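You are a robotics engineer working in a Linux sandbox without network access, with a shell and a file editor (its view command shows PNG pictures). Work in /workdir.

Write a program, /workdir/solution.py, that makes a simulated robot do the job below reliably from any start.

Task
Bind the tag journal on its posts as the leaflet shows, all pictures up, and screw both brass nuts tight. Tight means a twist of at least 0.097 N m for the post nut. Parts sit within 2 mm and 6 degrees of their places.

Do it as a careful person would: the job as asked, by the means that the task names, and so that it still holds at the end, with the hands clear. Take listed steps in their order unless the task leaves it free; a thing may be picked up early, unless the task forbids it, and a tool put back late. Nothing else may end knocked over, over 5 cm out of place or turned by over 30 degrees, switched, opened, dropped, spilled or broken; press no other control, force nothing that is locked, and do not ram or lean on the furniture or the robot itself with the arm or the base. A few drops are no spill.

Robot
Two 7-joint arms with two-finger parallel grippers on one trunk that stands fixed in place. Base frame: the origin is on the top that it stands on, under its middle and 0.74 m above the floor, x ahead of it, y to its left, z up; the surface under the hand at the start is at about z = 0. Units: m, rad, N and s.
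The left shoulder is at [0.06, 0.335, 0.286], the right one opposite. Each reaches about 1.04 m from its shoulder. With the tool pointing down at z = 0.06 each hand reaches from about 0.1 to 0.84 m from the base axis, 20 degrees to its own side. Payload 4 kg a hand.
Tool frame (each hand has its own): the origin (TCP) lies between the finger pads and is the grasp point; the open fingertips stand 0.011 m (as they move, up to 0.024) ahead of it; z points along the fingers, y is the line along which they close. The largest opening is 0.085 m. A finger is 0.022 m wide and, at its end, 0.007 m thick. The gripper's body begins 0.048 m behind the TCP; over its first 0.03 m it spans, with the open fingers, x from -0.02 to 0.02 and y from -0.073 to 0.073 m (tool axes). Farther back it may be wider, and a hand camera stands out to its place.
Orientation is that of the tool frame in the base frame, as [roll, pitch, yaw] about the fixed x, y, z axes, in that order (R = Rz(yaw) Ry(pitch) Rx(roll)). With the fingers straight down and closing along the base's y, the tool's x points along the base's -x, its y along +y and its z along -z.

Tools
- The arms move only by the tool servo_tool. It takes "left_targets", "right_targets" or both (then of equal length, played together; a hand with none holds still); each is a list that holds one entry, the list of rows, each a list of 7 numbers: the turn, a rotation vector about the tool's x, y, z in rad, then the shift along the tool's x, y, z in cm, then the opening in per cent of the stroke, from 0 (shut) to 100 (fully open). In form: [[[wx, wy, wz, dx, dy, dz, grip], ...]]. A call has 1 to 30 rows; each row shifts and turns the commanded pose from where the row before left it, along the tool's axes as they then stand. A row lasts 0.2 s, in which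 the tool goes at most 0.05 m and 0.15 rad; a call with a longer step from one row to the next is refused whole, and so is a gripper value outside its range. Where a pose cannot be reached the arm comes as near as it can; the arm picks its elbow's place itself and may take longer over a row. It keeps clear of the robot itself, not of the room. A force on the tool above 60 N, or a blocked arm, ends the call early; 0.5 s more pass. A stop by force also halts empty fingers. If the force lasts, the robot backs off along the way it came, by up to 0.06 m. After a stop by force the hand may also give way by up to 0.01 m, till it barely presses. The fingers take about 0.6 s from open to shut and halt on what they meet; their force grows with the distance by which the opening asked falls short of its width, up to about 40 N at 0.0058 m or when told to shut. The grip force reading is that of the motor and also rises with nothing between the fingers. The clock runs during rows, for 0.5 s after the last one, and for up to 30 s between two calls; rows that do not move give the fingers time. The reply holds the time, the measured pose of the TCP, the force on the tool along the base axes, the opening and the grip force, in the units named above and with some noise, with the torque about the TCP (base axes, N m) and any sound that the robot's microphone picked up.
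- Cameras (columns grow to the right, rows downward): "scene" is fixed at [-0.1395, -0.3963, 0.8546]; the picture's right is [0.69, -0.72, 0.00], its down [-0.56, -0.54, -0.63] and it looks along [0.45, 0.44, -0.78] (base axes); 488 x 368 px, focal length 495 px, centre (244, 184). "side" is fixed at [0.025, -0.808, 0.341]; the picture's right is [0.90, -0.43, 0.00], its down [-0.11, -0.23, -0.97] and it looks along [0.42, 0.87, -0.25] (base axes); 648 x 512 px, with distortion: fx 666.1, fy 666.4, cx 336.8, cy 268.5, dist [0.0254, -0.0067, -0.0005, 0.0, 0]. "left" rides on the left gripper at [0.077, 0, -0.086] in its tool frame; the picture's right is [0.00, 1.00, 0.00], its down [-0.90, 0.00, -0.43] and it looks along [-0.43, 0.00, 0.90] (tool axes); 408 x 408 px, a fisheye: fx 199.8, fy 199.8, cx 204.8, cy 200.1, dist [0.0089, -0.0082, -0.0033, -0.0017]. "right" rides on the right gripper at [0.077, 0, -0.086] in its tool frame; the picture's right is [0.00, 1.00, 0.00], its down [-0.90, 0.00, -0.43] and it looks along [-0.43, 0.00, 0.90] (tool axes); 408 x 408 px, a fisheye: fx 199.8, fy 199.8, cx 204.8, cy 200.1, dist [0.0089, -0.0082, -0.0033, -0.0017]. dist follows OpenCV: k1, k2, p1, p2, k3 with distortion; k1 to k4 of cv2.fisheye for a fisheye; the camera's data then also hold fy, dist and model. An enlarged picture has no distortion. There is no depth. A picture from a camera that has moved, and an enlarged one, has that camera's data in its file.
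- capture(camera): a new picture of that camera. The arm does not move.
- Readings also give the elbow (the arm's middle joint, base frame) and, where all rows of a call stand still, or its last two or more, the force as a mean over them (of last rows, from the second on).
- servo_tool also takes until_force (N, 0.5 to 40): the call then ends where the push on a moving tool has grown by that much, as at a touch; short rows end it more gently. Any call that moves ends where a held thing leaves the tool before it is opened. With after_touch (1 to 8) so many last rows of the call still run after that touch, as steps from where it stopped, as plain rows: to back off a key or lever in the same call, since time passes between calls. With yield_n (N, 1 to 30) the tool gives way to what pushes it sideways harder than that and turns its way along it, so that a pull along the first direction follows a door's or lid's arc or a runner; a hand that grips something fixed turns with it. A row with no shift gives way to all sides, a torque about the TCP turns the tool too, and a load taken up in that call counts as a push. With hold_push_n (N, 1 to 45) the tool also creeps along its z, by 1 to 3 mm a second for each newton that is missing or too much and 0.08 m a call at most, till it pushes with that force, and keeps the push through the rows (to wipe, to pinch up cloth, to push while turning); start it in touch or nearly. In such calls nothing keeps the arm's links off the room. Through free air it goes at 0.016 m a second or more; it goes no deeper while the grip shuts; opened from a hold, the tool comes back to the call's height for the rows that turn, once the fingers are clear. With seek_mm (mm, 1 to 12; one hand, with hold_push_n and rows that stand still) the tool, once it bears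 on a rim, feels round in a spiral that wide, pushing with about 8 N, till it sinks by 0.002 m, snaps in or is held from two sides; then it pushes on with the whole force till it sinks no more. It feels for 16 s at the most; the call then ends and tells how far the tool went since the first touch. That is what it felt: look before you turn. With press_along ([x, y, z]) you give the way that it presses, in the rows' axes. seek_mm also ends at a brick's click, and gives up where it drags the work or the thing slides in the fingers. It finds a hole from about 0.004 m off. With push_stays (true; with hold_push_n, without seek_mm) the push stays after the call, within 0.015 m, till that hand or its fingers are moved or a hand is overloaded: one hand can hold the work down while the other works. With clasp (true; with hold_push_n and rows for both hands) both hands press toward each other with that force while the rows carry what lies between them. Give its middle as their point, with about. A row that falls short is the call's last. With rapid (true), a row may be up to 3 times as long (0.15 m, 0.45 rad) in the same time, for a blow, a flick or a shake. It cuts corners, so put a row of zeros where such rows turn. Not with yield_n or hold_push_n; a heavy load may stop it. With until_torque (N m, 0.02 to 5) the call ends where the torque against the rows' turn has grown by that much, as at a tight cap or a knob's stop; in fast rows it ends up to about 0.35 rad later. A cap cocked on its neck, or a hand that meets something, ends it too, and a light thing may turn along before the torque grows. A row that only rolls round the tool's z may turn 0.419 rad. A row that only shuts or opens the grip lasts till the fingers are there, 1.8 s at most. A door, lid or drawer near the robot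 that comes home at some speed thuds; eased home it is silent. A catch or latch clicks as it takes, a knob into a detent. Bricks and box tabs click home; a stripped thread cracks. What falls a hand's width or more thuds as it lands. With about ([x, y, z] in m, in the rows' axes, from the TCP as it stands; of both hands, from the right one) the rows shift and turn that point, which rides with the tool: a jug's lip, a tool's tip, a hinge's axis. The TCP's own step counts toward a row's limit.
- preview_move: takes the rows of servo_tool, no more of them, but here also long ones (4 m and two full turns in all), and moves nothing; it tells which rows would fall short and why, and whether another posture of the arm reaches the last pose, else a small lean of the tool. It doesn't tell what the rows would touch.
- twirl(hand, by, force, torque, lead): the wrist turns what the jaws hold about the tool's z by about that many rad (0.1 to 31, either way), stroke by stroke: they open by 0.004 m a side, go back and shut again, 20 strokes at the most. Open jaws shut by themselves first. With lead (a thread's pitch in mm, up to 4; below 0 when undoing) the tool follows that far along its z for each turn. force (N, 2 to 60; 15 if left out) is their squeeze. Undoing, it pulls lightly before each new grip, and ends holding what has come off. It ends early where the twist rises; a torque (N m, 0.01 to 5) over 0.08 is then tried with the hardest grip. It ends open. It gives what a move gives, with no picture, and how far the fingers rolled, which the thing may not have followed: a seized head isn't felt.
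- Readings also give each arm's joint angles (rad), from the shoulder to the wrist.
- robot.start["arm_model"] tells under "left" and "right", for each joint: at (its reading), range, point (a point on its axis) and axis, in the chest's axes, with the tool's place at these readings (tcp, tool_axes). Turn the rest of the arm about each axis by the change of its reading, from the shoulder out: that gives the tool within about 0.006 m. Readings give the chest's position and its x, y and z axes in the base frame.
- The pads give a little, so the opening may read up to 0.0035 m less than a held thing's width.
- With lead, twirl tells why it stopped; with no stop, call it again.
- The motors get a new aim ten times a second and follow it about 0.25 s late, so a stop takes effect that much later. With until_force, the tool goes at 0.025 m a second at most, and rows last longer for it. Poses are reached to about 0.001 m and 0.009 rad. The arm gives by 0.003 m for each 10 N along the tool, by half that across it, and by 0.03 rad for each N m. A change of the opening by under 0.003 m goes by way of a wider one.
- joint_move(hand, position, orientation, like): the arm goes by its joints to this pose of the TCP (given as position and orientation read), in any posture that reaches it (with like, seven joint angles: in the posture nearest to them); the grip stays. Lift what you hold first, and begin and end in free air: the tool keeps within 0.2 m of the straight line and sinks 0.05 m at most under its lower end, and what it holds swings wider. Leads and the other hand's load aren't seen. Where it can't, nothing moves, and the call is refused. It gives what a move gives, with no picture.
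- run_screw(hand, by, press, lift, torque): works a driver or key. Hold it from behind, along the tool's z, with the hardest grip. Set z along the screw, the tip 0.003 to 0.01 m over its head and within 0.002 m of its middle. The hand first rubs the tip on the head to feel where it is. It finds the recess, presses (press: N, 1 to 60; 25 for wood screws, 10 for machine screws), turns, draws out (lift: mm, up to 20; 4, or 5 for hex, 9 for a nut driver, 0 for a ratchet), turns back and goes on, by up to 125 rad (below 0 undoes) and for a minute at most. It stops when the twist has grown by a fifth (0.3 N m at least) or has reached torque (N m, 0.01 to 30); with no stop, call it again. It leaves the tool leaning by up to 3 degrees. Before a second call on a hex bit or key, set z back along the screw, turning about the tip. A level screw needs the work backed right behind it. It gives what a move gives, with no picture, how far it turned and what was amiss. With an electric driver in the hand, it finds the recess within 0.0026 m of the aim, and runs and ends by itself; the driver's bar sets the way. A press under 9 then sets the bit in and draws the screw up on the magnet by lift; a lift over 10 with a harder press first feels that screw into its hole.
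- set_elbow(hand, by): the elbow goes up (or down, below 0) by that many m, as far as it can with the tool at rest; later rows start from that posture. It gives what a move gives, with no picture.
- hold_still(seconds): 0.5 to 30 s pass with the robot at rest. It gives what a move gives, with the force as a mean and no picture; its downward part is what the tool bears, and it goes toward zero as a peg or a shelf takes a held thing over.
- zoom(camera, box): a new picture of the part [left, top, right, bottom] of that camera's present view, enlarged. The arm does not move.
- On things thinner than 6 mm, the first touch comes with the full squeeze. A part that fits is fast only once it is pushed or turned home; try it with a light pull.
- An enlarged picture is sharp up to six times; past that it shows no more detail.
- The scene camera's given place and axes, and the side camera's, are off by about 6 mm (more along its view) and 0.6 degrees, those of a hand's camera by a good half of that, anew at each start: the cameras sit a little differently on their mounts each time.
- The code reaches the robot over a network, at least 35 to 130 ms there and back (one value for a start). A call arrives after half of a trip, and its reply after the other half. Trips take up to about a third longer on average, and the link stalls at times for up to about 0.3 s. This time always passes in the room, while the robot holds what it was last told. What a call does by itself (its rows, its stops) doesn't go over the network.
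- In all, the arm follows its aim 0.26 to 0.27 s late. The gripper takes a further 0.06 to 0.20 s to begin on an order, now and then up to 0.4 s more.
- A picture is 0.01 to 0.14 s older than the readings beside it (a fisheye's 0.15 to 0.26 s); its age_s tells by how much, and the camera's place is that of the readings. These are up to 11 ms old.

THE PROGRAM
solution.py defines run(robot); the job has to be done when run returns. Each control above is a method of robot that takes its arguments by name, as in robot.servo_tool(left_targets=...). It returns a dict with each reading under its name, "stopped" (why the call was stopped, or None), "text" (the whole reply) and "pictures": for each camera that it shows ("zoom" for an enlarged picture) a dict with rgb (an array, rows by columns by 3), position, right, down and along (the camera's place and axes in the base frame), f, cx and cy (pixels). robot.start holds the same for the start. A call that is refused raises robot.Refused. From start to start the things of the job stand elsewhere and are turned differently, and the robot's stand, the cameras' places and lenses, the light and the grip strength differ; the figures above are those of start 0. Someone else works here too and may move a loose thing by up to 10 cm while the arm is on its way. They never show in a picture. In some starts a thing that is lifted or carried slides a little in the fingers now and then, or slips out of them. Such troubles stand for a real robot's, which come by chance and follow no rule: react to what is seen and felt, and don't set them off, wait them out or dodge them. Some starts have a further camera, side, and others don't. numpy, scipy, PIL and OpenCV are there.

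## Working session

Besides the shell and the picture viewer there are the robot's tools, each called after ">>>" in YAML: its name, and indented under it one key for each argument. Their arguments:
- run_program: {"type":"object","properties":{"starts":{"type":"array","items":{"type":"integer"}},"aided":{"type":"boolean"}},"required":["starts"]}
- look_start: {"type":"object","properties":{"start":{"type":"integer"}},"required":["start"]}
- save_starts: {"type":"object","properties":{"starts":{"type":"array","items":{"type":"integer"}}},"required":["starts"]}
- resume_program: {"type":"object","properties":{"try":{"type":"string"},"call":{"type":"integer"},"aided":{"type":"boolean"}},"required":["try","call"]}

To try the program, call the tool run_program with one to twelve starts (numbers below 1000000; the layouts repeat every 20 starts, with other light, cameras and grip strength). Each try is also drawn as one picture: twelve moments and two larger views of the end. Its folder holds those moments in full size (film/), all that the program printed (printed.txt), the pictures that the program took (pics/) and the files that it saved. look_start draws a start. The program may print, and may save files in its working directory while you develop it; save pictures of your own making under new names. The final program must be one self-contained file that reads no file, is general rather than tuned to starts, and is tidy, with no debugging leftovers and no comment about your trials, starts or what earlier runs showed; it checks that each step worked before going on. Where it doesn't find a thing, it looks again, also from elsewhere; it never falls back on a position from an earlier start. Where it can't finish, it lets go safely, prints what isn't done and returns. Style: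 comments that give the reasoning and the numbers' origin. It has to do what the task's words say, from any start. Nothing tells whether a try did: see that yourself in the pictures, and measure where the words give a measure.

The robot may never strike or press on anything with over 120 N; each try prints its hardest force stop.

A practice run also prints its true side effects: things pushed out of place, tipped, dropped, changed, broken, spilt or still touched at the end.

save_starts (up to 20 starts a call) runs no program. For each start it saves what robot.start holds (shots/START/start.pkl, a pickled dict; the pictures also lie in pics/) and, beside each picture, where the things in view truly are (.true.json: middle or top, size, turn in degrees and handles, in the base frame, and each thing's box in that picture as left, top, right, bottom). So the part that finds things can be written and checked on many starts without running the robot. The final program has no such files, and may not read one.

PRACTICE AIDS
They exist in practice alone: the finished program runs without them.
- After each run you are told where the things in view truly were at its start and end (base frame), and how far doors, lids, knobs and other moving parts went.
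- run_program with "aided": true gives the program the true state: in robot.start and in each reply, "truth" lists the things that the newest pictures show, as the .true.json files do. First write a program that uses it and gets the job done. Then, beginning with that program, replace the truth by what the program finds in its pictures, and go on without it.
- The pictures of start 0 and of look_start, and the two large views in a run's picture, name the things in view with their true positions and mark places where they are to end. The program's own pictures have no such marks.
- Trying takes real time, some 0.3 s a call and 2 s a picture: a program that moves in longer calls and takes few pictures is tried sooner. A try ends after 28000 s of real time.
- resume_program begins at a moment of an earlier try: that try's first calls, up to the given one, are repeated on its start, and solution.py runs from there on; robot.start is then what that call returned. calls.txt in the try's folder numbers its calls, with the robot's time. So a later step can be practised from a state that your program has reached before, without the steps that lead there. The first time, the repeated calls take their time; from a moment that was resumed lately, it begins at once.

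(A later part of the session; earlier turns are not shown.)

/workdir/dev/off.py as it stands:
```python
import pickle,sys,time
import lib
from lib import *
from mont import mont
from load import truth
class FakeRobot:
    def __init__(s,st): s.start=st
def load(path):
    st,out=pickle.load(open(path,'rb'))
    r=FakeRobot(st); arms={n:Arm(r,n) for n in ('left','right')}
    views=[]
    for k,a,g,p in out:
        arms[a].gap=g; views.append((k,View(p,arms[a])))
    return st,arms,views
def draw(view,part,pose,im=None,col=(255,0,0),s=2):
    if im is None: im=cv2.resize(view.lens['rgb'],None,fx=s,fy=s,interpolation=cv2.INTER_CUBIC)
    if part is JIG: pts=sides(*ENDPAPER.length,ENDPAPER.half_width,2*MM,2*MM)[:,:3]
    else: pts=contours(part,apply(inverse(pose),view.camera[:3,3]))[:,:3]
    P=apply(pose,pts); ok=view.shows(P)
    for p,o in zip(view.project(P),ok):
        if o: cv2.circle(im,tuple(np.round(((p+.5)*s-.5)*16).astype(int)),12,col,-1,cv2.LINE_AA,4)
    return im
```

```bash
cd /workdir/runs; grep -nE "^Trouble|nut#|survey|work place|picked|SOUND" 038_start122/debug.txt | tail -75 | cut -c1-200
```

```text
212:  nut#173 right guess [258.5, 114.4, 72.9] -> ([264.3, 90.1, 67.4], 0, [0.0, -0.0, 1.0]) [0.79, 0.6, 0.38, 0.67, 0.39, 0.45, 0.42, 0.69, 0.42] [0, 0]
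213:  nut#175 left guess [270.5, -15.3, 72.9] -> None [0.24, 0.44, 0.29, 0.31, 0.49, 0.52, 0.24, 0.3, 0.46, 0.38, 0.51, 0.48, 0.43, 0.27, 0.49, 0.47, 0.43, 0.45] None
214:Trouble (screw on the second nut): no loose nut was found within reach
215:survey (2,) leaflet [461.2, 29.5, -0.0] rpy [-0.0, -0.0, -0.5]
217:  postnut#190 q=0.36 [227.2, 90.2, 59.4] d [-2.1, -2.4, -7.5]
218:  nut#192 left guess [251.0, -17.5, 34.0] -> None [0.27, 0.51, 0.48, 0.33, 0.35, 0.47, 0.36, 0.34, 0.49, 0.3, 0.5, 0.41, 0.34, 0.59, 0.47, 0.4, 0.32, 0.42] None
219:  nut#194 right guess [249.5, 96.0, 34.0] -> ([264.3, 90.1, 67.7], 0, [0.0, -0.0, 1.0]) [0.4, 0.42, 0.35, 0.28, 0.43, 0.39, 0.38, 0.44, 0.42, 0.85] [0, 0]
220:  nut#196 right guess [279.0, 0.5, 34.0] -> None [0.34, 0.32, 0.26, 0.24, 0.32, 0.42, 0.31, 0.41, 0.29, 0.27, 0.3, 0.23, 0.29, 0.28, 0.38, 0.25, 0.36, 0.33] None
221:  nut#198 right guess [279.5, 84.0, 34.0] -> ([264.2, 90.5, 67.9], 0, [-0.0, -0.0, 1.0]) [0.29, 0.36, 0.2, 0.32, 0.25, 0.38, 0.26, 0.27, 0.26, 0.82] [0, 0]
222:  nut#200 right guess [211.5, 94.0, 34.0] -> None [0.35, 0.38, 0.33, 0.32, 0.32, 0.44, 0.31, 0.36, 0.41, 0.3, 0.41, 0.29, 0.35, 0.27, 0.51, 0.36, 0.29, 0.34] None
223:Trouble (screw on the second nut): no loose nut was found within reach
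224:survey (3,) leaflet [461.2, 29.5, -0.0] rpy [-0.0, -0.0, -0.5]
226:  postnut#215 q=0.34 [231.1, 94.1, 72.9] d [2.1, 1.7, 6.4]
227:  nut#217 right guess [236.7, 106.3, 34.0] -> None [0.29, 0.42, 0.3, 0.38, 0.25, 0.4, 0.23, 0.38, 0.4] None
228:  nut#219 left guess [252.9, -15.8, 34.0] -> None [0.38, 0.39, 0.46, 0.33, 0.34, 0.51, 0.22, 0.35, 0.3, 0.28, 0.5, 0.38, 0.33, 0.34, 0.52, 0.29, 0.29, 0.27] None
229:  nut#221 right guess [250.7, 88.3, 34.0] -> ([264.2, 90.5, 67.9], 0, [0.0, -0.0, 1.0]) [0.33, 0.47, 0.27, 0.28, 0.41, 0.38, 0.29, 0.27, 0.45, 0.89] [0, 0]
230:  nut#223 right guess [280.7, 84.3, 34.0] -> ([264.9, 91.0, 69.1], 0, [-0.0, -0.0, 1.0]) [0.34, 0.38, 0.25, 0.33, 0.28, 0.35, 0.25, 0.39, 0.28, 0.82] [0, 0]
231:  nut#225 right guess [278.9, 2.2, 34.0] -> None [0.3, 0.28, 0.25, 0.33, 0.2, 0.28, 0.28, 0.39, 0.26, 0.35, 0.25, 0.25, 0.35, 0.26, 0.44, 0.23, 0.41, 0.28] None
232:  nut#227 right guess [212.7, 88.3, 34.0] -> None [] None
233:  nut#229 left guess [264.9, -21.8, 72.9] -> None [0.3, 0.36, 0.27, 0.38, 0.31, 0.38, 0.31, 0.36, 0.31, 0.35, 0.54, 0.4, 0.47, 0.48, 0.55, 0.51, 0.42, 0.4] None
234:  nut#231 right guess [250.7, 106.3, 72.9] -> ([264.9, 91.1, 69.0], 0, [0.0, -0.0, 1.0]) [0.86] [0, 0]
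235:  nut#233 right guess [288.7, 20.3, 72.9] -> None [0.32, 0.38, 0.28, 0.42, 0.29, 0.29, 0.33, 0.46, 0.27] None
236:Trouble (screw on the second nut): no loose nut was found within reach
237:survey (4,) leaflet [461.2, 29.5, -0.0] rpy [-0.0, -0.0, -0.5]
239:  postnut#248 q=0.27 [227.1, 90.2, 59.1] d [-2.1, -2.5, -7.5]
240:  nut#250 right guess [235.9, 105.3, 34.0] -> None [0.23, 0.21, 0.31, 0.31, 0.27, 0.23, 0.31, 0.35, 0.21] None
241:  nut#252 right guess [259.9, 105.3, 34.0] -> ([264.4, 90.6, 67.8], 0, [0.0, 0.0, 1.0]) [0.29, 0.23, 0.31, 0.31, 0.25, 0.27, 0.24, 0.35, 0.28, 0.86] [0, 0]
242:  nut#254 right guess [253.9, 85.3, 34.0] -> ([264.0, 90.1, 67.2], 0, [0.0, -0.0, 1.0]) [0.33, 0.25, 0.31, 0.38, 0.35, 0.38, 0.28, 0.41, 0.4, 0.89] [0, 0]
243:  nut#256 right guess [280.0, 81.5, 34.0] -> ([264.5, 90.6, 68.2], 0, [0.0, -0.0, 1.0]) [0.25, 0.39, 0.25, 0.33, 0.22, 0.4, 0.19, 0.32, 0.24, 0.85] [0, 0]
244:  nut#258 right guess [214.0, 101.5, 34.0] -> None [0.34, 0.44, 0.34, 0.41, 0.32, 0.44, 0.33, 0.41, 0.33, 0.23, 0.29, 0.23, 0.38, 0.28, 0.36, 0.3, 0.4, 0.26] None
245:  nut#260 right guess [278.0, 3.5, 34.0] -> None [0.23, 0.32, 0.29, 0.25, 0.31, 0.39, 0.32, 0.35, 0.22, 0.3, 0.32, 0.27, 0.38, 0.3, 0.41, 0.24, 0.35, 0.26] None
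246:  nut#262 right guess [249.9, 113.3, 72.9] -> None [0.25, 0.39, 0.3, 0.27, 0.24, 0.31, 0.26, 0.29, 0.32, 0.22, 0.48, 0.23, 0.32, 0.26, 0.31, 0.29, 0.35, 0.24] None
247:  nut#264 right guess [269.9, 113.3, 72.9] -> ([264.5, 90.5, 68.0], 0, [0.0, -0.0, 1.0]) [0.82] [0, 0]
248:  nut#266 right guess [288.0, 69.5, 72.9] -> ([264.0, 90.4, 67.5], 0, [0.0, 0.0, 1.0]) [0.84] [0, 0]
249:  nut#268 right guess [288.0, 1.5, 72.9] -> None [0.32, 0.3, 0.28, 0.38, 0.29, 0.27, 0.32, 0.36, 0.23, 0.28, 0.31, 0.28, 0.5, 0.27, 0.44, 0.28, 0.45, 0.19] None
250:Trouble (screw on the second nut): no loose nut was found within reach
251:survey (5,) leaflet [461.2, 29.5, -0.0] rpy [-0.0, -0.0, -0.5]
254:  postnut#283 q=0.23 [226.9, 90.8, 59.3] d [-2.3, -1.9, -7.5]
256:  nut#285 left guess [252.0, -17.5, 34.0] -> None [0.33, 0.51, 0.5, 0.32, 0.36, 0.53, 0.23, 0.39, 0.39, 0.35, 0.52, 0.5, 0.34, 0.36, 0.53, 0.35, 0.3, 0.49] None
257:  nut#287 right guess [278.0, 2.5, 34.0] -> None [0.33, 0.38, 0.28, 0.42, 0.26, 0.42, 0.26, 0.44, 0.26, 0.39, 0.36, 0.25, 0.4, 0.26, 0.42, 0.25, 0.39, 0.3] None
258:  nut#289 right guess [253.2, 95.8, 34.0] -> ([264.6, 90.5, 68.5], 0, [-0.0, -0.0, 1.0]) [0.41, 0.39, 0.25, 0.25, 0.41, 0.33, 0.3, 0.35, 0.37, 0.89] [0, 0]
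259:  nut#291 right guess [279.2, 83.8, 34.0] -> ([263.9, 90.1, 67.0], 0, [-0.0, -0.0, 1.0]) [0.28, 0.45, 0.29, 0.32, 0.27, 0.41, 0.31, 0.22, 0.25, 0.79, 0.35, 0.38, 0.32, 0.39, 0.3, 0.37, 0.49, 0.44]
260:  nut#293 right guess [215.2, 93.8, 34.0] -> None [0.25, 0.44, 0.35, 0.41, 0.32, 0.49, 0.33, 0.39, 0.28, 0.39, 0.27, 0.3, 0.35, 0.31, 0.46, 0.35, 0.25, 0.36] None
261:  nut#295 right guess [234.2, 112.4, 34.0] -> None [0.23, 0.33, 0.28, 0.32, 0.24, 0.31, 0.39, 0.38, 0.24, 0.24, 0.4, 0.28, 0.43, 0.33, 0.32, 0.3, 0.29, 0.23] None
262:  nut#297 left guess [286.0, -13.5, 72.9] -> None [0.39, 0.52, 0.26, 0.26, 0.34, 0.42, 0.36, 0.39, 0.31] None
263:  nut#299 right guess [287.2, 81.8, 72.9] -> ([264.7, 90.6, 68.4], 0, [0.0, -0.0, 1.0]) [0.83] [0, 0]
264:  nut#301 right guess [285.2, 13.8, 72.9] -> None [0.32, 0.29, 0.28, 0.4, 0.29, 0.28, 0.32, 0.39, 0.27, 0.34, 0.27, 0.32, 0.4, 0.29, 0.17, 0.29, 0.34, 0.32] None
265:Trouble (screw on the second nut): no loose nut was found within reach
267:survey (6,) leaflet [461.2, 29.5, -0.0] rpy [-0.0, -0.0, -0.5]
269:  postnut#316 q=0.25 [226.9, 90.1, 58.9] d [-2.3, -2.6, -7.5]
270:  nut#318 right guess [253.1, 88.2, 34.0] -> ([264.4, 90.5, 68.1], 0, [0.0, -0.0, 1.0]) [0.28, 0.36, 0.33, 0.38, 0.4, 0.38, 0.29, 0.28, 0.34, 0.88] [0, 0]
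271:  nut#320 right guess [235.1, 104.2, 34.0] -> ([264.5, 90.1, 67.4], 0, [-0.0, -0.0, 1.0]) [0.23, 0.45, 0.3, 0.34, 0.23, 0.38, 0.29, 0.39, 0.28, 0.77, 0.39, 0.45, 0.61, 0.39, 0.38, 0.37, 0.51, 0.4]
272:  nut#322 left guess [252.3, -15.6, 34.0] -> None [0.32, 0.51, 0.39, 0.36, 0.4, 0.55, 0.39, 0.39, 0.23, 0.38, 0.5, 0.32, 0.4, 0.41, 0.53, 0.32, 0.35, 0.36] None
273:  nut#324 right guess [278.3, 78.4, 34.0] -> ([264.4, 90.5, 68.4], 0, [-0.0, 0.0, 1.0]) [0.29, 0.46, 0.24, 0.33, 0.23, 0.31, 0.27, 0.36, 0.24, 0.88] [0, 0]
274:  nut#326 right guess [278.3, 2.4, 34.0] -> None [0.26, 0.31, 0.27, 0.42, 0.25, 0.43, 0.21, 0.49, 0.26, 0.25, 0.32, 0.3, 0.35, 0.32, 0.31, 0.24, 0.43, 0.31] None
275:  nut#328 right guess [217.1, 88.2, 34.0] -> None [] None
276:  nut#330 right guess [247.1, 106.2, 72.9] -> ([264.3, 90.4, 67.6], 0, [0.0, -0.0, 1.0]) [0.73, 0.36, 0.49, 0.54, 0.4, 0.44, 0.42, 0.52, 0.34] [0, 0]
277:  nut#332 left guess [262.3, -21.6, 72.9] -> None [0.29, 0.38, 0.32, 0.29, 0.28, 0.56, 0.25, 0.35, 0.47, 0.28, 0.51, 0.43, 0.41, 0.58, 0.56, 0.52, 0.36, 0.4] None
278:  nut#334 left guess [284.3, -5.6, 72.9] -> None [0.38, 0.45, 0.2, 0.39, 0.3, 0.4, 0.38, 0.44, 0.31] None
279:  nut#336 right guess [286.3, 58.4, 72.9] -> None [] None
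280:  nut#338 right guess [285.1, 90.2, 72.9] -> ([264.1, 90.3, 67.6], 0, [-0.0, -0.0, 1.0]) [0.82] [0, 0]
281:Trouble (screw on the second nut): no loose nut was found within reach
282:survey (7,) leaflet [461.2, 29.5, -0.0] rpy [-0.0, -0.0, -0.5]
284:  postnut#353 q=0.28 [227.0, 90.6, 59.0] d [-2.3, -2.0, -7.5]
285:  nut#355 right guess [234.5, 104.8, 34.0] -> None [0.28, 0.36, 0.32, 0.22, 0.29, 0.42, 0.27, 0.26, 0.27] None
286:  nut#357 right guess [256.5, 104.8, 34.0] -> ([264.4, 90.9, 68.4], 0, [0.0, -0.0, 1.0]) [0.33, 0.45, 0.26, 0.39, 0.27, 0.42, 0.29, 0.43, 0.34, 0.85] [0, 0]
287:  nut#359 right guess [278.2, 82.5, 34.0] -> ([264.5, 90.7, 68.4], 0, [-0.0, 0.0, 1.0]) [0.24, 0.27, 0.27, 0.29, 0.26, 0.35, 0.24, 0.35, 0.26, 0.84] [0, 0]
288:  nut#361 right guess [256.5, 84.8, 34.0] -> ([264.4, 90.4, 67.9], 0, [0.0, -0.0, 1.0]) [0.38, 0.32, 0.25, 0.38, 0.32, 0.38, 0.27, 0.32, 0.35, 0.91] [0, 0]
289:  nut#363 right guess [218.5, 80.8, 34.0] -> None [] None
290:  nut#365 right guess [278.2, 4.5, 34.0] -> None [0.31, 0.33, 0.23, 0.27, 0.27, 0.4, 0.28, 0.36, 0.32, 0.31, 0.36, 0.27, 0.31, 0.31, 0.33, 0.31, 0.4, 0.3] None
291:  nut#367 right guess [248.5, 112.8, 72.9] -> None [0.24, 0.39, 0.27, 0.29, 0.28, 0.41, 0.23, 0.24, 0.28, 0.28, 0.43, 0.21, 0.3, 0.22, 0.39, 0.18, 0.4, 0.21] None
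293:  nut#369 right guess [284.2, 68.5, 72.9] -> ([263.9, 90.4, 67.4], 0, [0.0, -0.0, 1.0]) [0.83] [0, 0]
295:  nut#371 right guess [284.2, 0.5, 72.9] -> None [0.27, 0.28, 0.26, 0.34, 0.26, 0.31, 0.34, 0.27, 0.23, 0.26, 0.34, 0.34, 0.34, 0.34, 0.41, 0.34, 0.36, 0.29] None
296:  nut#373 left guess [260.2, -15.5, 72.9] -> None [0.32, 0.38, 0.27, 0.25, 0.3, 0.48, 0.35, 0.36, 0.29, 0.24, 0.53, 0.49, 0.4, 0.28, 0.53, 0.29, 0.35, 0.35] None
297:Trouble (screw on the second nut): no loose nut was found within reach
```

View /workdir/runs/038_start122/film.png

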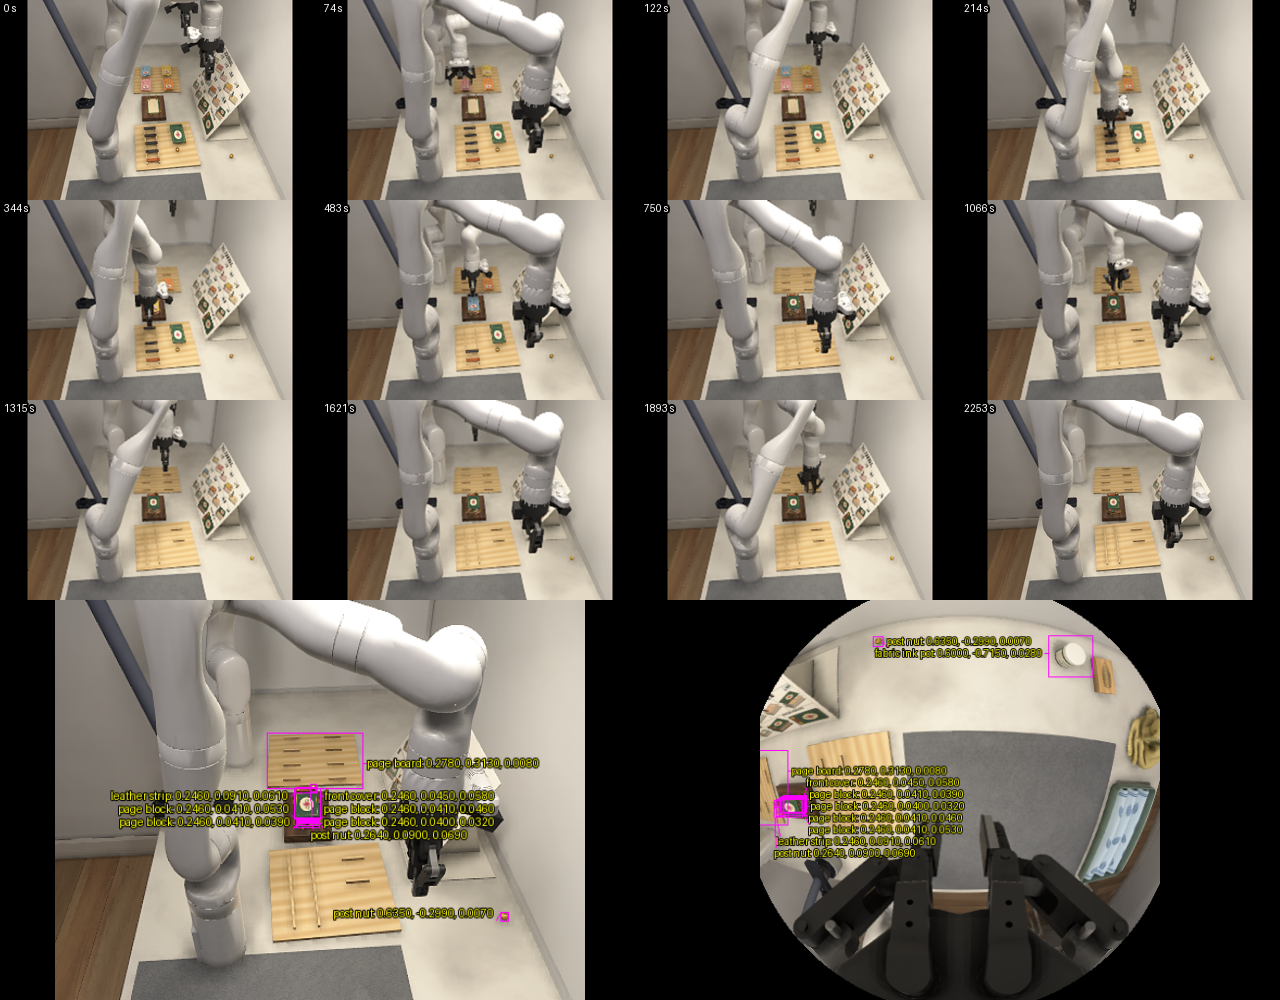

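```bash
cd /workdir/dev; cat src/c_view.py src/e_nut.py
```

```text
# ------------------------------------------------------------------------------ pictures

# Colours as log(red / green), log(blue / green) and log(green), each less the table's:
# so taken they hardly change with the light or the camera. Medians over sample pictures.
COLOURS = {
    "table": (0.0, 0.0, -0.1), "mat": (-0.03, 0.07, -0.5), "board": (0.14, -0.28, -0.2),
    "paper": (0.055, -0.13, 0.0), "walnut": (0.19, -0.10, -0.85), "black": (0.04, -0.01, -1.2),
    "pink": (0.32, 0.05, -0.28), "yellow": (0.12, -0.54, -0.2), "blue": (-0.20, 0.17, -0.26),
    "orange": (0.37, -0.43, -0.36), "green": (-0.27, -0.15, -0.65),
    "leather": (0.50, -0.40, -0.75), "sage": (-0.12, -0.07, -0.35)}
COLOUR_SPREAD = np.array([0.04, 0.05, 0.22])    # shadows change the last one most
SHEEN = 0.1    # the lamp's gleam adds white to a colour, about this share of the table's


def to_pixels(lens, points):
    """Project points given in the camera's axes; pixel (0, 0) is centred on (0, 0)."""
    x, y, z = np.moveaxis(points, -1, 0)
    if lens.get("model") == "fisheye":
        radius = np.hypot(x, y) + 1e-12
        angle = np.arctan2(radius, z)
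        scale = angle * np.polyval([*lens["dist"][::-1], 1], angle ** 2) / radius
    else:
        scale = 1 / np.maximum(z, 1e-6)
    return np.stack([x * scale * lens["f"] + lens["cx"] - 0.5,
                     y * scale * lens.get("fy", lens["f"]) + lens["cy"] - 0.5], axis=-1)


def sample(image, pixels):
    pixels = pixels.astype(np.float32)
    rows = pixels.reshape(-1, pixels.shape[-2], 2)
    values = cv2.remap(image, rows, None, cv2.INTER_LINEAR, borderMode=cv2.BORDER_REPLICATE)
    return values.reshape(pixels.shape[:-1] + image.shape[2:])


def log_colour(rgb):
    red, green, blue = np.moveaxis(np.log(rgb + 1), -1, 0)
    return np.stack([red - green, blue - green, green], axis=-1)


def grid(x_range, y_range, z, cell):
    x, y = np.meshgrid(np.arange(*x_range, cell), np.arange(*y_range, cell))
    return np.stack([x, y, np.full_like(x, z)], axis=-1)


class View:
    """A picture from the camera of a hand at rest, with the place it was taken from."""

    def __init__(self, picture, arm):
        self.lens, self.arm = picture, arm
        self.rgb = picture["rgb"].astype(np.float32)
        # The picture's axes are finer than the arm's reading. Its place is not used: on the
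        # gripper that may be some millimetres from CAMERA, and the calibration finds it anyway.
        axes = np.column_stack([picture["right"], picture["down"], picture["along"]])
        axes = Rotation.from_matrix(axes).as_matrix()
        self.tool = frame(arm.pose[:3, 3], axes @ CAMERA[:3, :3].T)
        self.given = self.tool @ CAMERA
        self.gap = arm.gap
        self.any_colour = None       # each pixel's likeness to all known colours together

    @property
    def camera(self):
        return nudged(self.given, self.arm.mount)

    def project(self, points):
        return to_pixels(self.lens, apply(inverse(self.camera), points))

    def pixel_size(self, point):
        return float(np.linalg.norm(point - self.given[:3, 3]) / self.lens["f"])

    def shows(self, points, margin=0.7 * MM):
        """Which points are in the picture and not behind the hand's own body or fingers."""
        pixels = self.project(points)
        seen = ((pixels > 2) & (pixels < np.array(self.rgb.shape[1::-1]) - 3)).all(axis=-1)
        sight = apply(inverse(self.camera), points)
        seen &= sight[..., 2] > 0.53 * np.linalg.norm(sight, axis=-1)    # the lens's circle
        eye = apply(inverse(self.tool), self.camera[:3, 3])
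        rays = apply(inverse(self.tool), points) - eye + 1e-9
        inner, tip = self.gap / 2 - margin, finger_length(self.gap) + margin
        wide = FINGER_HALF_WIDTH + margin
        blocks = [((-0.04, -0.08, -0.2), (0.021, 0.08, -0.047))]
        for s in (1, -1):    # each side's finger, and the links behind it
            blocks.append(((-wide, s * inner, -0.06), (wide, s * (self.gap / 2 + 0.011), tip)))
            blocks.append(((-0.02, s * (inner + 0.006), -0.06), (0.02, s * 0.08, tip - 0.036)))
        for low, high in blocks:
            a, b = (low - eye) / rays, (high - eye) / rays
            enter, leave = np.minimum(a, b).max(axis=-1), np.maximum(a, b).min(axis=-1)
            seen &= (enter > leave) | (enter > 1) | (leave < 0)
        return seen

    def colours(self):
        return log_colour(cv2.GaussianBlur(self.rgb, (0, 0), 0.7)) - np.float32(self.arm.white)

    def share(self, names):
        """For each pixel, how surely it has one of these colours and no other (0 to 1)."""
        colours = self.colours()
        if names == "brass":     # it has every brightness, but always far less blue than the boards
            return np.clip((-colours[..., 1] - 0.35) / 0.3, 0, 1)
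        if self.any_colour is None:
            self.any_colour = sum(colour_likeness(colours, mean) for mean in COLOURS.values())
        own = sum(colour_likeness(colours, COLOURS[name]) for name in names.split())
        return own / self.any_colour


def colour_likeness(colours, mean):
    """A long-tailed bell round a known colour, drawn out the way that a gleam changes it."""
    rgb = np.exp(np.array([mean[0], 0, mean[1]]) + mean[2])
    gleam = log_colour(255 * (rgb + SHEEN)) - log_colour(255 * rgb)
    whiten = np.linalg.cholesky(np.linalg.inv(np.diag(COLOUR_SPREAD ** 2) + np.outer(gleam, gleam)))
    off = (colours - np.float32(mean)) @ np.float32(whiten)
    return (1 + (off ** 2).sum(axis=-1) / 4) ** -4


def table_colour(view):
    """Most of what a camera sees from above is the grey table: the commonest light tint."""
    points = grid((0.1, 0.6), (-0.6, 0.6), 0.0, 0.005)
    rgb = sample(view.rgb, view.project(points))[view.shows(points)]
    colours = log_colour(rgb[rgb.max(axis=1) < 250])
    colours = colours[colours[:, 2] > np.median(colours[:, 2]) - 0.2]
    grey = colours[colours[:, 1] > np.percentile(colours[:, 1], 80) - 0.1]
    return np.r_[np.median(grey[:, :2], axis=0), np.percentile(grey[:, 2], 70)]


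# A nut's pose is that of its knurled wall, z along its axis toward the dome.
NUT_WIDTH, NUT_WALL, BORE_RADIUS = 0.0148, 0.0113, 0.0032    # fitted to close-ups
# Upside down, a nut's flat face may gleam so pale that only its bore looks like brass.
NUT = Pattern("brass", np.vstack([circle(5.5 * MM, 12), circle(2 * MM, 10)])[:, :3],
              circle(13 * MM, 24)[:, :3])
# Rings (radius, height) at both ends of the wall and on the dome.
NUT_RINGS = np.vstack([circle(radius, 72)[:, :3] + UP * height for radius, height in (
    (NUT_WIDTH / 2, -NUT_WALL / 2), (NUT_WIDTH / 2, NUT_WALL / 2),
    (0.0055, 0.0069), (0.0025, 0.0074))])
SIDES = circle(1, 144)[:, :2]    # directions in a picture


def upright_within(shift):
    """The spread of a pose that may be shifted this far, but not tilted."""
    return np.array([shift] * 3 + [1e-4] * 3)


def nut_extent(view, pose):
    """How far a nut reaches toward each side; together these limits make up its outline."""
    return (view.project(apply(pose, NUT_RINGS)) @ SIDES.T).max(axis=0)


def seen_outline(view, pose, reach):
    """The pixels where the brass ends, searched this far round the outline of a nut at that
    pose, wherever the fingers leave it in sight."""
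    rays, centre, rings = SIDES[::3], view.project(pose[:3, 3]), apply(pose, NUT_RINGS)
    limits = (nut_extent(view, pose) - SIDES @ centre) / np.maximum(rays @ SIDES.T, 1e-6)
    outline = centre + limits.min(axis=1, keepdims=True) * rays
    span = reach / view.pixel_size(pose[:3, 3])
    steps = np.arange(-span - 6, span + 6, 0.25)
    blue = sample(view.colours(), outline[:, None] + steps[:, None] * rays[:, None])[..., 1]
    rise = gaussian_filter1d(blue, 5, order=1) * (abs(steps) <= span)
    nearest = np.linalg.norm(outline[:, None] - view.project(rings), axis=2).argmin(axis=1)
    return (outline + steps[rise.argmax(axis=1), None] * rays)[view.shows(rings[nearest])]


def fit_nut(views, guess, spread):
    """Refine a nut's pose on its outline; also gives the share of the outline that agrees.
    A seventh unknown takes up the 0.1 mm by which blur makes it look larger or smaller."""
    values, spread = np.zeros(7), np.r_[spread, 0.1 * MM]

    def errors(values, outlines):
        pose = nudged(guess, values)
        gaps = [(outline @ SIDES.T - nut_extent(view, pose)).max(axis=1)
                * view.pixel_size(pose[:3, 3]) for view, outline in zip(views, outlines)]
        return np.r_[(np.concatenate(gaps) + values[6]) / (0.15 * MM), values / spread]

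    for reach in (3 * MM, 2 * MM, 1.2 * MM, 1.2 * MM):
        outlines = [seen_outline(view, nudged(guess, values), reach) for view in views]
        values = least_squares(errors, values, args=(outlines,), loss="cauchy", f_scale=reach / MM,
                               bounds=(-2.5 * spread, 2.5 * spread), x_scale=spread, max_nfev=25).x
    gaps = errors(values, outlines)[:-7]
    return nudged(guess, values), (abs(gaps) < 2).sum() / max(len(gaps), 12)


def shows_bore(view, pose):
    """Whether the nut's upper face is darker and deeper in colour just within the rim of a
    bore than just outside it. A bore gives over 0.75 here, the dome's gleams under 0.2."""
    inner, outer = (log_colour(sample(view.rgb, view.project(apply(
        pose, circle(BORE_RADIUS + side * 0.8 * MM, 36)[:, :3] + UP * NUT_WALL / 2))))
                    for side in (-1, 1))
    return np.median((inner - outer) @ [1, -1, -1]) > 0.45


def locate_nut(views, guess):
    """A nut near a guess: its pose and the quarter turns that bring its dome up, or None."""
    for spread in (8 * MM, 25 * MM):
        rough, score = match_colour(views, NUT, frame(guess), upright_within(spread))
        if score < 0.42:
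            continue
        pose, agreement = fit_nut(views, rough, upright_within(5 * MM))
        quarters = 2 if any(shows_bore(view, pose) for view in views) else 0
        for heading in np.arange(0, 2 * np.pi, np.pi / 4) if agreement < 0.8 else []:
            on_its_side = frame(rough[:3, 3], turn("z", heading) @ turn("y", np.pi / 2))
            fit = fit_nut(views, on_its_side, [5 * MM] * 3 + [0.3, 1e-4, 1e-4])
            if fit[1] > agreement:
                (pose, agreement), quarters = fit, 1
        if agreement > 0.68:     # nuts give over 0.8, other yellow things under 0.55
            return pose, quarters
    return None
```

```bash
cd /workdir/runs; for s in 127 123; do echo == $s; grep -n -B22 -A14 -E "^Trouble" 038_start$s/debug.txt | cut -c1-210 | head -95; done
```

```text
== 127
1-calibrate right 7 0.92 [1.5, -3.4, 2.5, 3.0, -4.7, 2.4] [244.8, 48.8, 29.9] rpy [0.0, 0.0, 90.1]
2-calibrate left 6 0.99 [-2.5, 2.7, 4.0, -7.1, 3.7, -1.2] [244.9, 48.9, 29.2] rpy [0.0, 0.0, 90.0]
3-survey () leaflet [457.4, 124.6, -0.0] rpy [-0.0, -0.0, -0.7]
4--- pink page block False 146.5
5-  fit#25+1 right pink p q=0.80 [221.8, 309.8, 20.5] rpy [0.0, -0.2, -90.1] | d [0.3, 0.4, 1.5] rpy [0.0, -0.2, -0.1]
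6-  fit#26 pink page block NO COLOUR at [221.8, 309.8, 20.5] rpy [0.0, -0.2, -90.1]
7-  fit#28+1 right pink p q=0.39 [221.5, 269.6, 20.4] rpy [-0.4, 0.3, -90.2] | d [-24.4, -0.6, 1.4] rpy [-0.4, 0.3, -0.2]
8-  fit#29+1 right pink p q=0.42 [221.0, 272.7, 17.2] rpy [-5.5, 1.3, -90.7] | d [-27.5, -1.1, -1.8] rpy [-5.5, 1.3, -0.7]
9-  fit#30 pink page block NO COLOUR at [221.0, 272.7, 17.2] rpy [-5.5, 1.3, -90.7]
10:Trouble (step 2, the pink page block): the pink page block was not found within reach
11-    right [] stop=None at [317.8, -399.8, 251.1] aim-err [-2.0, 0.2, 1.1] goal [319.8, -400.0, 250.0] F [0.09 0.03 0.04] gap 0.0851
12-survey (1,) leaflet [457.4, 124.6, -0.0] rpy [-0.0, -0.0, -0.7]
13--- pink page block True 208.5
14-  fit#44 pink page block NO COLOUR at [244.7, 140.8, 33.9] rpy [0.0, 0.0, -89.9]
15-  fit#45+1 right endpap q=0.99 [245.2, 141.0, 30.2] rpy [-0.0, -0.4, -89.8] | d [-0.3, 0.5, 0.3] rpy [-0.0, -0.4, 0.1]
16-  fit#46+1 right pink p q=0.83 [221.8, 309.6, 20.2] rpy [-0.0, -0.2, -90.1] | d [2.2, 0.0, 1.2] rpy [-0.0, -0.2, -0.1]
17-  fit#47+2 right pink p q=0.97 [221.9, 309.9, 20.7] rpy [0.2, -0.1, -90.1] | d [-0.4, 0.1, 0.5] rpy [0.2, 0.1, -0.0]
18-    right [('until_force', 5)] stop=None at [221.1, 304.0, 44.9] aim-err [-0.8, -1.0, -1.5] goal [221.9, 305.0, 46.4] F [-0.6  0.5  0.3] gap 0.066
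19-    right [('until_force', 3)] stop=None at [220.8, 304.5, 31.0] aim-err [-1.1, -0.4, -0.5] goal [221.9, 304.9, 31.5] F [ 1.1  0.4 -0.3] gap 0.066
20-    gap asked 0.0000 got 0.0541 F [ 0.03  0.15 -0.01] at [221.3, 304.5, 34.4] aim-err [-0.6, -0.5, -0.0]
21-    picked t=261.0 cost 0.52 [221.9, 305.0, 34.4] rpy [179.8, 0.1, 89.9] grip force 26.7
22-    right [] stop=None at [243.6, 134.4, 97.4] aim-err [-1.6, -1.6, -0.2] goal [245.2, 136.0, 97.6] F [-0.29  0.17 -0.02] gap 0.0541
23-  jig#49 score 0.70 d [-3.1, -1.1, 0.0] rpy [0.0, -0.2, -0.1]
24-  fit#49+1 right pink p q=0.91 [243.3, 139.4, 83.7] rpy [0.0, 1.1, -89.0] | d [-0.0, -0.3, 0.1] rpy [-0.2, 1.2, 0.6]
25-    right [('until_force', 3)] stop=11 (right hand): TOUCH at [245.3, 135.3, 78.4] aim-err [0.2, -0.8, 0.0] goal [245.1, 136.1, 46.7] F [ 0.3 -0.3  1.1] gap 0.0541
26-    wiggle [0.0, -1.8, -0.0] [0.] -> [245.8, 135.8, 77.2] F [ 0.  -0.1 -0.4]
27-    right [('until_force', 3)] stop=16 (right hand): TOUCH at [245.5, 135.2, 49.6] aim-err [0.4, -0.9, 0.0] goal [245.1, 136.1, 46.7] F [0.  0.2 1.7] gap 0.0541
28-    gap asked 0.0641 got 0.0639 F [0.32 0.06 0.09] at [245.6, 135.2, 49.6] aim-err [0.5, -0.9, 0.0]
29-  fit#50 pink page block NO COLOUR at [245.2, 141.0, 33.9] rpy [0.0, 0.0, -89.8]
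30:Trouble (step 2, the pink page block): the pink page block does not lie on the stack
31-survey (2,) leaflet [457.4, 124.6, -0.0] rpy [-0.0, -0.0, -0.7]
32--- pink page block True 310.6
33-  fit#63+1 right pink p q=0.97 [245.2, 140.4, 33.9] rpy [-0.0, -0.1, -90.1] | d [0.6, 0.1, 0.0] rpy [-0.0, -0.1, -0.3]
34--- spacer strip False 334.4
35-  fit#64+1 left spacer q=0.59 [216.0, -89.6, 18.9] rpy [-0.0, -0.0, 89.3] | d [0.8, -0.5, -0.1] rpy [-0.0, -0.0, -0.7]
36-  fit#65+1 left spacer q=0.74 [213.6, -87.0, 10.4] rpy [9.6, -0.1, 91.8] | d [3.4, 1.9, -8.6] rpy [9.6, -0.1, 1.8]
37-  fit#66+2 left spacer q=0.65 [216.1, -89.7, 19.2] rpy [0.3, -0.1, 89.4] | d [-2.8, -0.9, 9.0] rpy [-9.2, -0.3, -2.3]
38-  fit#68+2 left spacer q=0.63 [216.1, -89.7, 19.3] rpy [0.1, -0.1, 89.4] | d [-2.8, -0.9, 9.1] rpy [-9.4, -0.3, -2.4]
39-    left [('until_force', 5)] stop=None at [216.9, -90.3, 50.9] aim-err [0.7, -0.5, 0.6] goal [216.2, -89.8, 50.3] F [ 0.3 -0.4  0.5] gap 0.0256
40-    left [('until_force', 3)] stop=None at [217.1, -90.4, 37.9] aim-err [0.9, -0.6, 0.1] goal [216.2, -89.8, 37.8] F [0.1 0.5 0.6] gap 0.0256
41-    gap asked 0.0000 got 0.014 F [-0.05  0.07 -0.2 ] at [216.3, -89.5, 38.0] aim-err [0.1, 0.3, -0.3]
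42-    picked t=369.6 cost 0.19 [216.2, -89.8, 38.3] rpy [-179.9, 0.3, -0.6] grip force 26.9
43-  jig#70 score 0.90 d [-0.1, 2.5, 0.0] rpy [-0.0, -0.1, -0.3]
44-  fit#70+1 left spacer q=0.95 [243.9, 140.0, 83.5] rpy [-0.3, -0.1, 89.9] | d [0.4, -0.1, 0.4] rpy [-0.1, 0.0, 0.0]
== 123
99-  fit#55+1 right spacer q=0.86 [245.7, 240.4, 84.8] rpy [-0.5, -0.2, 91.1] | d [0.0, -0.5, 0.4] rpy [-0.6, 0.0, 0.0]
100-    right [('until_force', 3)] stop=7 (right hand): TOUCH at [245.2, 241.2, 91.9] aim-err [0.3, 1.1, 0.0] goal [244.9, 240.1, 67.7] F [-1.  -0.4  1.4] gap 0.0142
101-    wiggle [-0.0, 1.8, 0.0] [0.] -> [245.1, 240.4, 88.8] F [ 0.1 -0.4  0. ]
102-    right [('until_force', 3)] stop=5 (right hand): TOUCH at [245.3, 240.4, 82.7] aim-err [0.4, 0.3, 0.0] goal [244.9, 240.1, 67.7] F [ 0.5 -0.4  0.5] gap 0.0142
103-    wiggle [-1.9, 0.7, 0.0] [0.012] -> [246.0, 241.0, 81.2] F [ 0.1 -1.4 -0.4]
104-    right [('until_force', 3)] stop=7 (right hand): TOUCH at [245.1, 240.9, 70.7] aim-err [0.2, 0.8, 0.0] goal [244.9, 240.1, 67.7] F [-0.1 -0.4  0.9] gap 0.0142
105-    gap asked 0.0242 got 0.024 F [0.   0.21 0.09] at [245.2, 240.9, 70.7] aim-err [0.3, 0.8, 0.0]
106-  fit#56+1 right spacer q=0.72 [245.2, 240.8, 49.9] rpy [0.0, -0.0, -88.9] | d [-0.8, -0.2, -0.1] rpy [0.0, -0.0, 0.1]
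107--- orange page block False 511.7
108-  fit#57+1 left orange q=0.99 [342.5, 460.6, 19.7] rpy [0.2, -0.1, -87.7] | d [1.0, -1.7, 0.7] rpy [0.2, -0.1, 2.3]
109-  fit#58+2 left orange q=0.99 [342.6, 460.7, 19.7] rpy [0.1, 0.1, -87.7] | d [-0.2, 0.1, 0.0] rpy [-0.1, 0.2, 0.1]
110-    left [('until_force', 5)] stop=None at [342.3, 452.9, 47.2] aim-err [-0.5, -0.8, 0.8] goal [342.8, 453.7, 46.4] F [-1.1 -0.3  0.6] gap 0.0658
111-    left [('until_force', 3)] stop=None at [342.0, 453.6, 33.0] aim-err [-0.8, -0.4, 1.5] goal [342.8, 454.0, 31.5] F [-0.8 -0.1 -0.3] gap 0.0658
112-    gap asked 0.0000 got 0.054 F [ 0.12 -0.08  0.02] at [343.0, 453.2, 35.4] aim-err [0.2, -0.5, 1.0]
113-    picked t=548.2 cost 0.52 [342.8, 453.7, 34.4] rpy [-179.9, 5.8, -87.6] grip force 30.4
114-  jig#60 score 0.79 d [3.5, 0.9, -0.0] rpy [0.0, 0.0, -0.1]
115-  fit#60+1 left orange q=0.82 [244.9, 240.4, 82.4] rpy [-0.1, -0.1, -88.5] | d [-0.4, -0.1, -1.0] rpy [-0.3, 0.0, 0.1]
116-    left [('until_force', 3)] stop=12 (left hand): TOUCH at [245.8, 233.6, 79.2] aim-err [0.3, 0.4, 0.0] goal [245.5, 233.2, 68.5] F [ 0.5 -0.2  1.5] gap 0.054
117-    wiggle [0.0, -1.8, -0.0] [0.] -> [245.3, 233.4, 77.6] F [-1.   0.2  0.8]
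118-    left [('until_force', 3)] stop=None at [245.0, 232.6, 68.9] aim-err [-0.5, -0.6, 0.4] goal [245.5, 233.2, 68.5] F [ 0.1  0.2 -0.3] gap 0.054
119-    gap asked 0.0640 got 0.0642 F [ 0.06 -0.04  0.03] at [244.9, 232.7, 68.9] aim-err [-0.6, -0.5, 0.4]
120-  fit#61 orange page block NO COLOUR at [245.5, 240.6, 53.8] rpy [0.0, 0.0, -88.9]
121:Trouble (step 8, the orange page block): the orange page block does not lie on the stack
122-survey (1,) leaflet [451.6, 307.2, -0.0] rpy [0.0, -0.0, -1.6]
123--- orange page block True 606.2
124-  fit#74+1 right orange q=0.97 [244.5, 240.3, 53.9] rpy [-0.0, 0.4, -89.0] | d [0.5, -0.6, -0.1] rpy [-0.0, 0.4, -0.2]
125--- spacer strip False 617.2
126-  fit#75+1 right spacer q=0.79 [213.6, -48.4, 19.4] rpy [-0.2, -0.0, 87.4] | d [-0.4, 1.9, 0.4] rpy [-0.2, -0.0, -2.6]
127-  fit#76+2 right spacer q=0.82 [213.3, -48.1, 18.7] rpy [0.2, -0.0, 87.5] | d [0.2, 0.3, -0.7] rpy [0.4, 0.0, 0.1]
128-    right [('until_force', 5)] stop=None at [212.7, -48.2, 50.6] aim-err [-0.7, -0.0, 0.8] goal [213.4, -48.2, 49.8] F [0.3 0.4 0. ] gap 0.0255
129-    right [('until_force', 3)] stop=None at [212.7, -48.0, 37.9] aim-err [-0.7, 0.2, 0.6] goal [213.4, -48.2, 37.3] F [ 0.1 -0.4 -0.3] gap 0.0255
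130-    gap asked 0.0000 got 0.0142 F [ 0.19 -0.08  0.14] at [212.8, -48.0, 38.0] aim-err [-0.6, 0.2, 0.2]
131-    picked t=639.9 cost 0.24 [213.4, -48.2, 37.8] rpy [-180.0, 0.2, -2.5] grip force 30.9
132-  jig#78 score 0.85 d [-1.1, 4.3, -0.0] rpy [0.0, 0.0, -0.2]
133-  fit#78+1 right spacer q=0.99 [243.7, 239.7, 82.8] rpy [0.4, -0.3, 91.0] | d [-0.1, -0.3, -0.8] rpy [0.5, -0.1, -0.0]
134-    right [('until_force', 3)] stop=14 (right hand): TOUCH at [244.4, 240.8, 77.8] aim-err [0.4, 0.5, 0.0] goal [244.0, 240.3, 75.9] F [0.2 0.4 0.2] gap 0.0142
135-    gap asked 0.0242 got 0.0241 F [0.19 0.06 0.17] at [244.4, 240.8, 77.7] aim-err [0.4, 0.5, -0.1]
```

```bash
cd /workdir/dev; timeout 200 python3 v.py 038_start127 25 26 27 50 63 47 && cp v1.png v2.png; timeout 200 python3 v.py 038_start123 61 74; grep -c "NO COLOUR" ../runs/038_*/debug.txt
```

```text
../runs/038_start121/debug.txt:0
../runs/038_start122/debug.txt:0
../runs/038_start123/debug.txt:1
../runs/038_start124/debug.txt:2
../runs/038_start125/debug.txt:0
../runs/038_start126/debug.txt:0
../runs/038_start127/debug.txt:4
../runs/038_start128/debug.txt:1
../runs/038_start129/debug.txt:0
../runs/038_start130/debug.txt:0
../runs/038_start131/debug.txt:2
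../runs/038_start132/debug.txt:1
```

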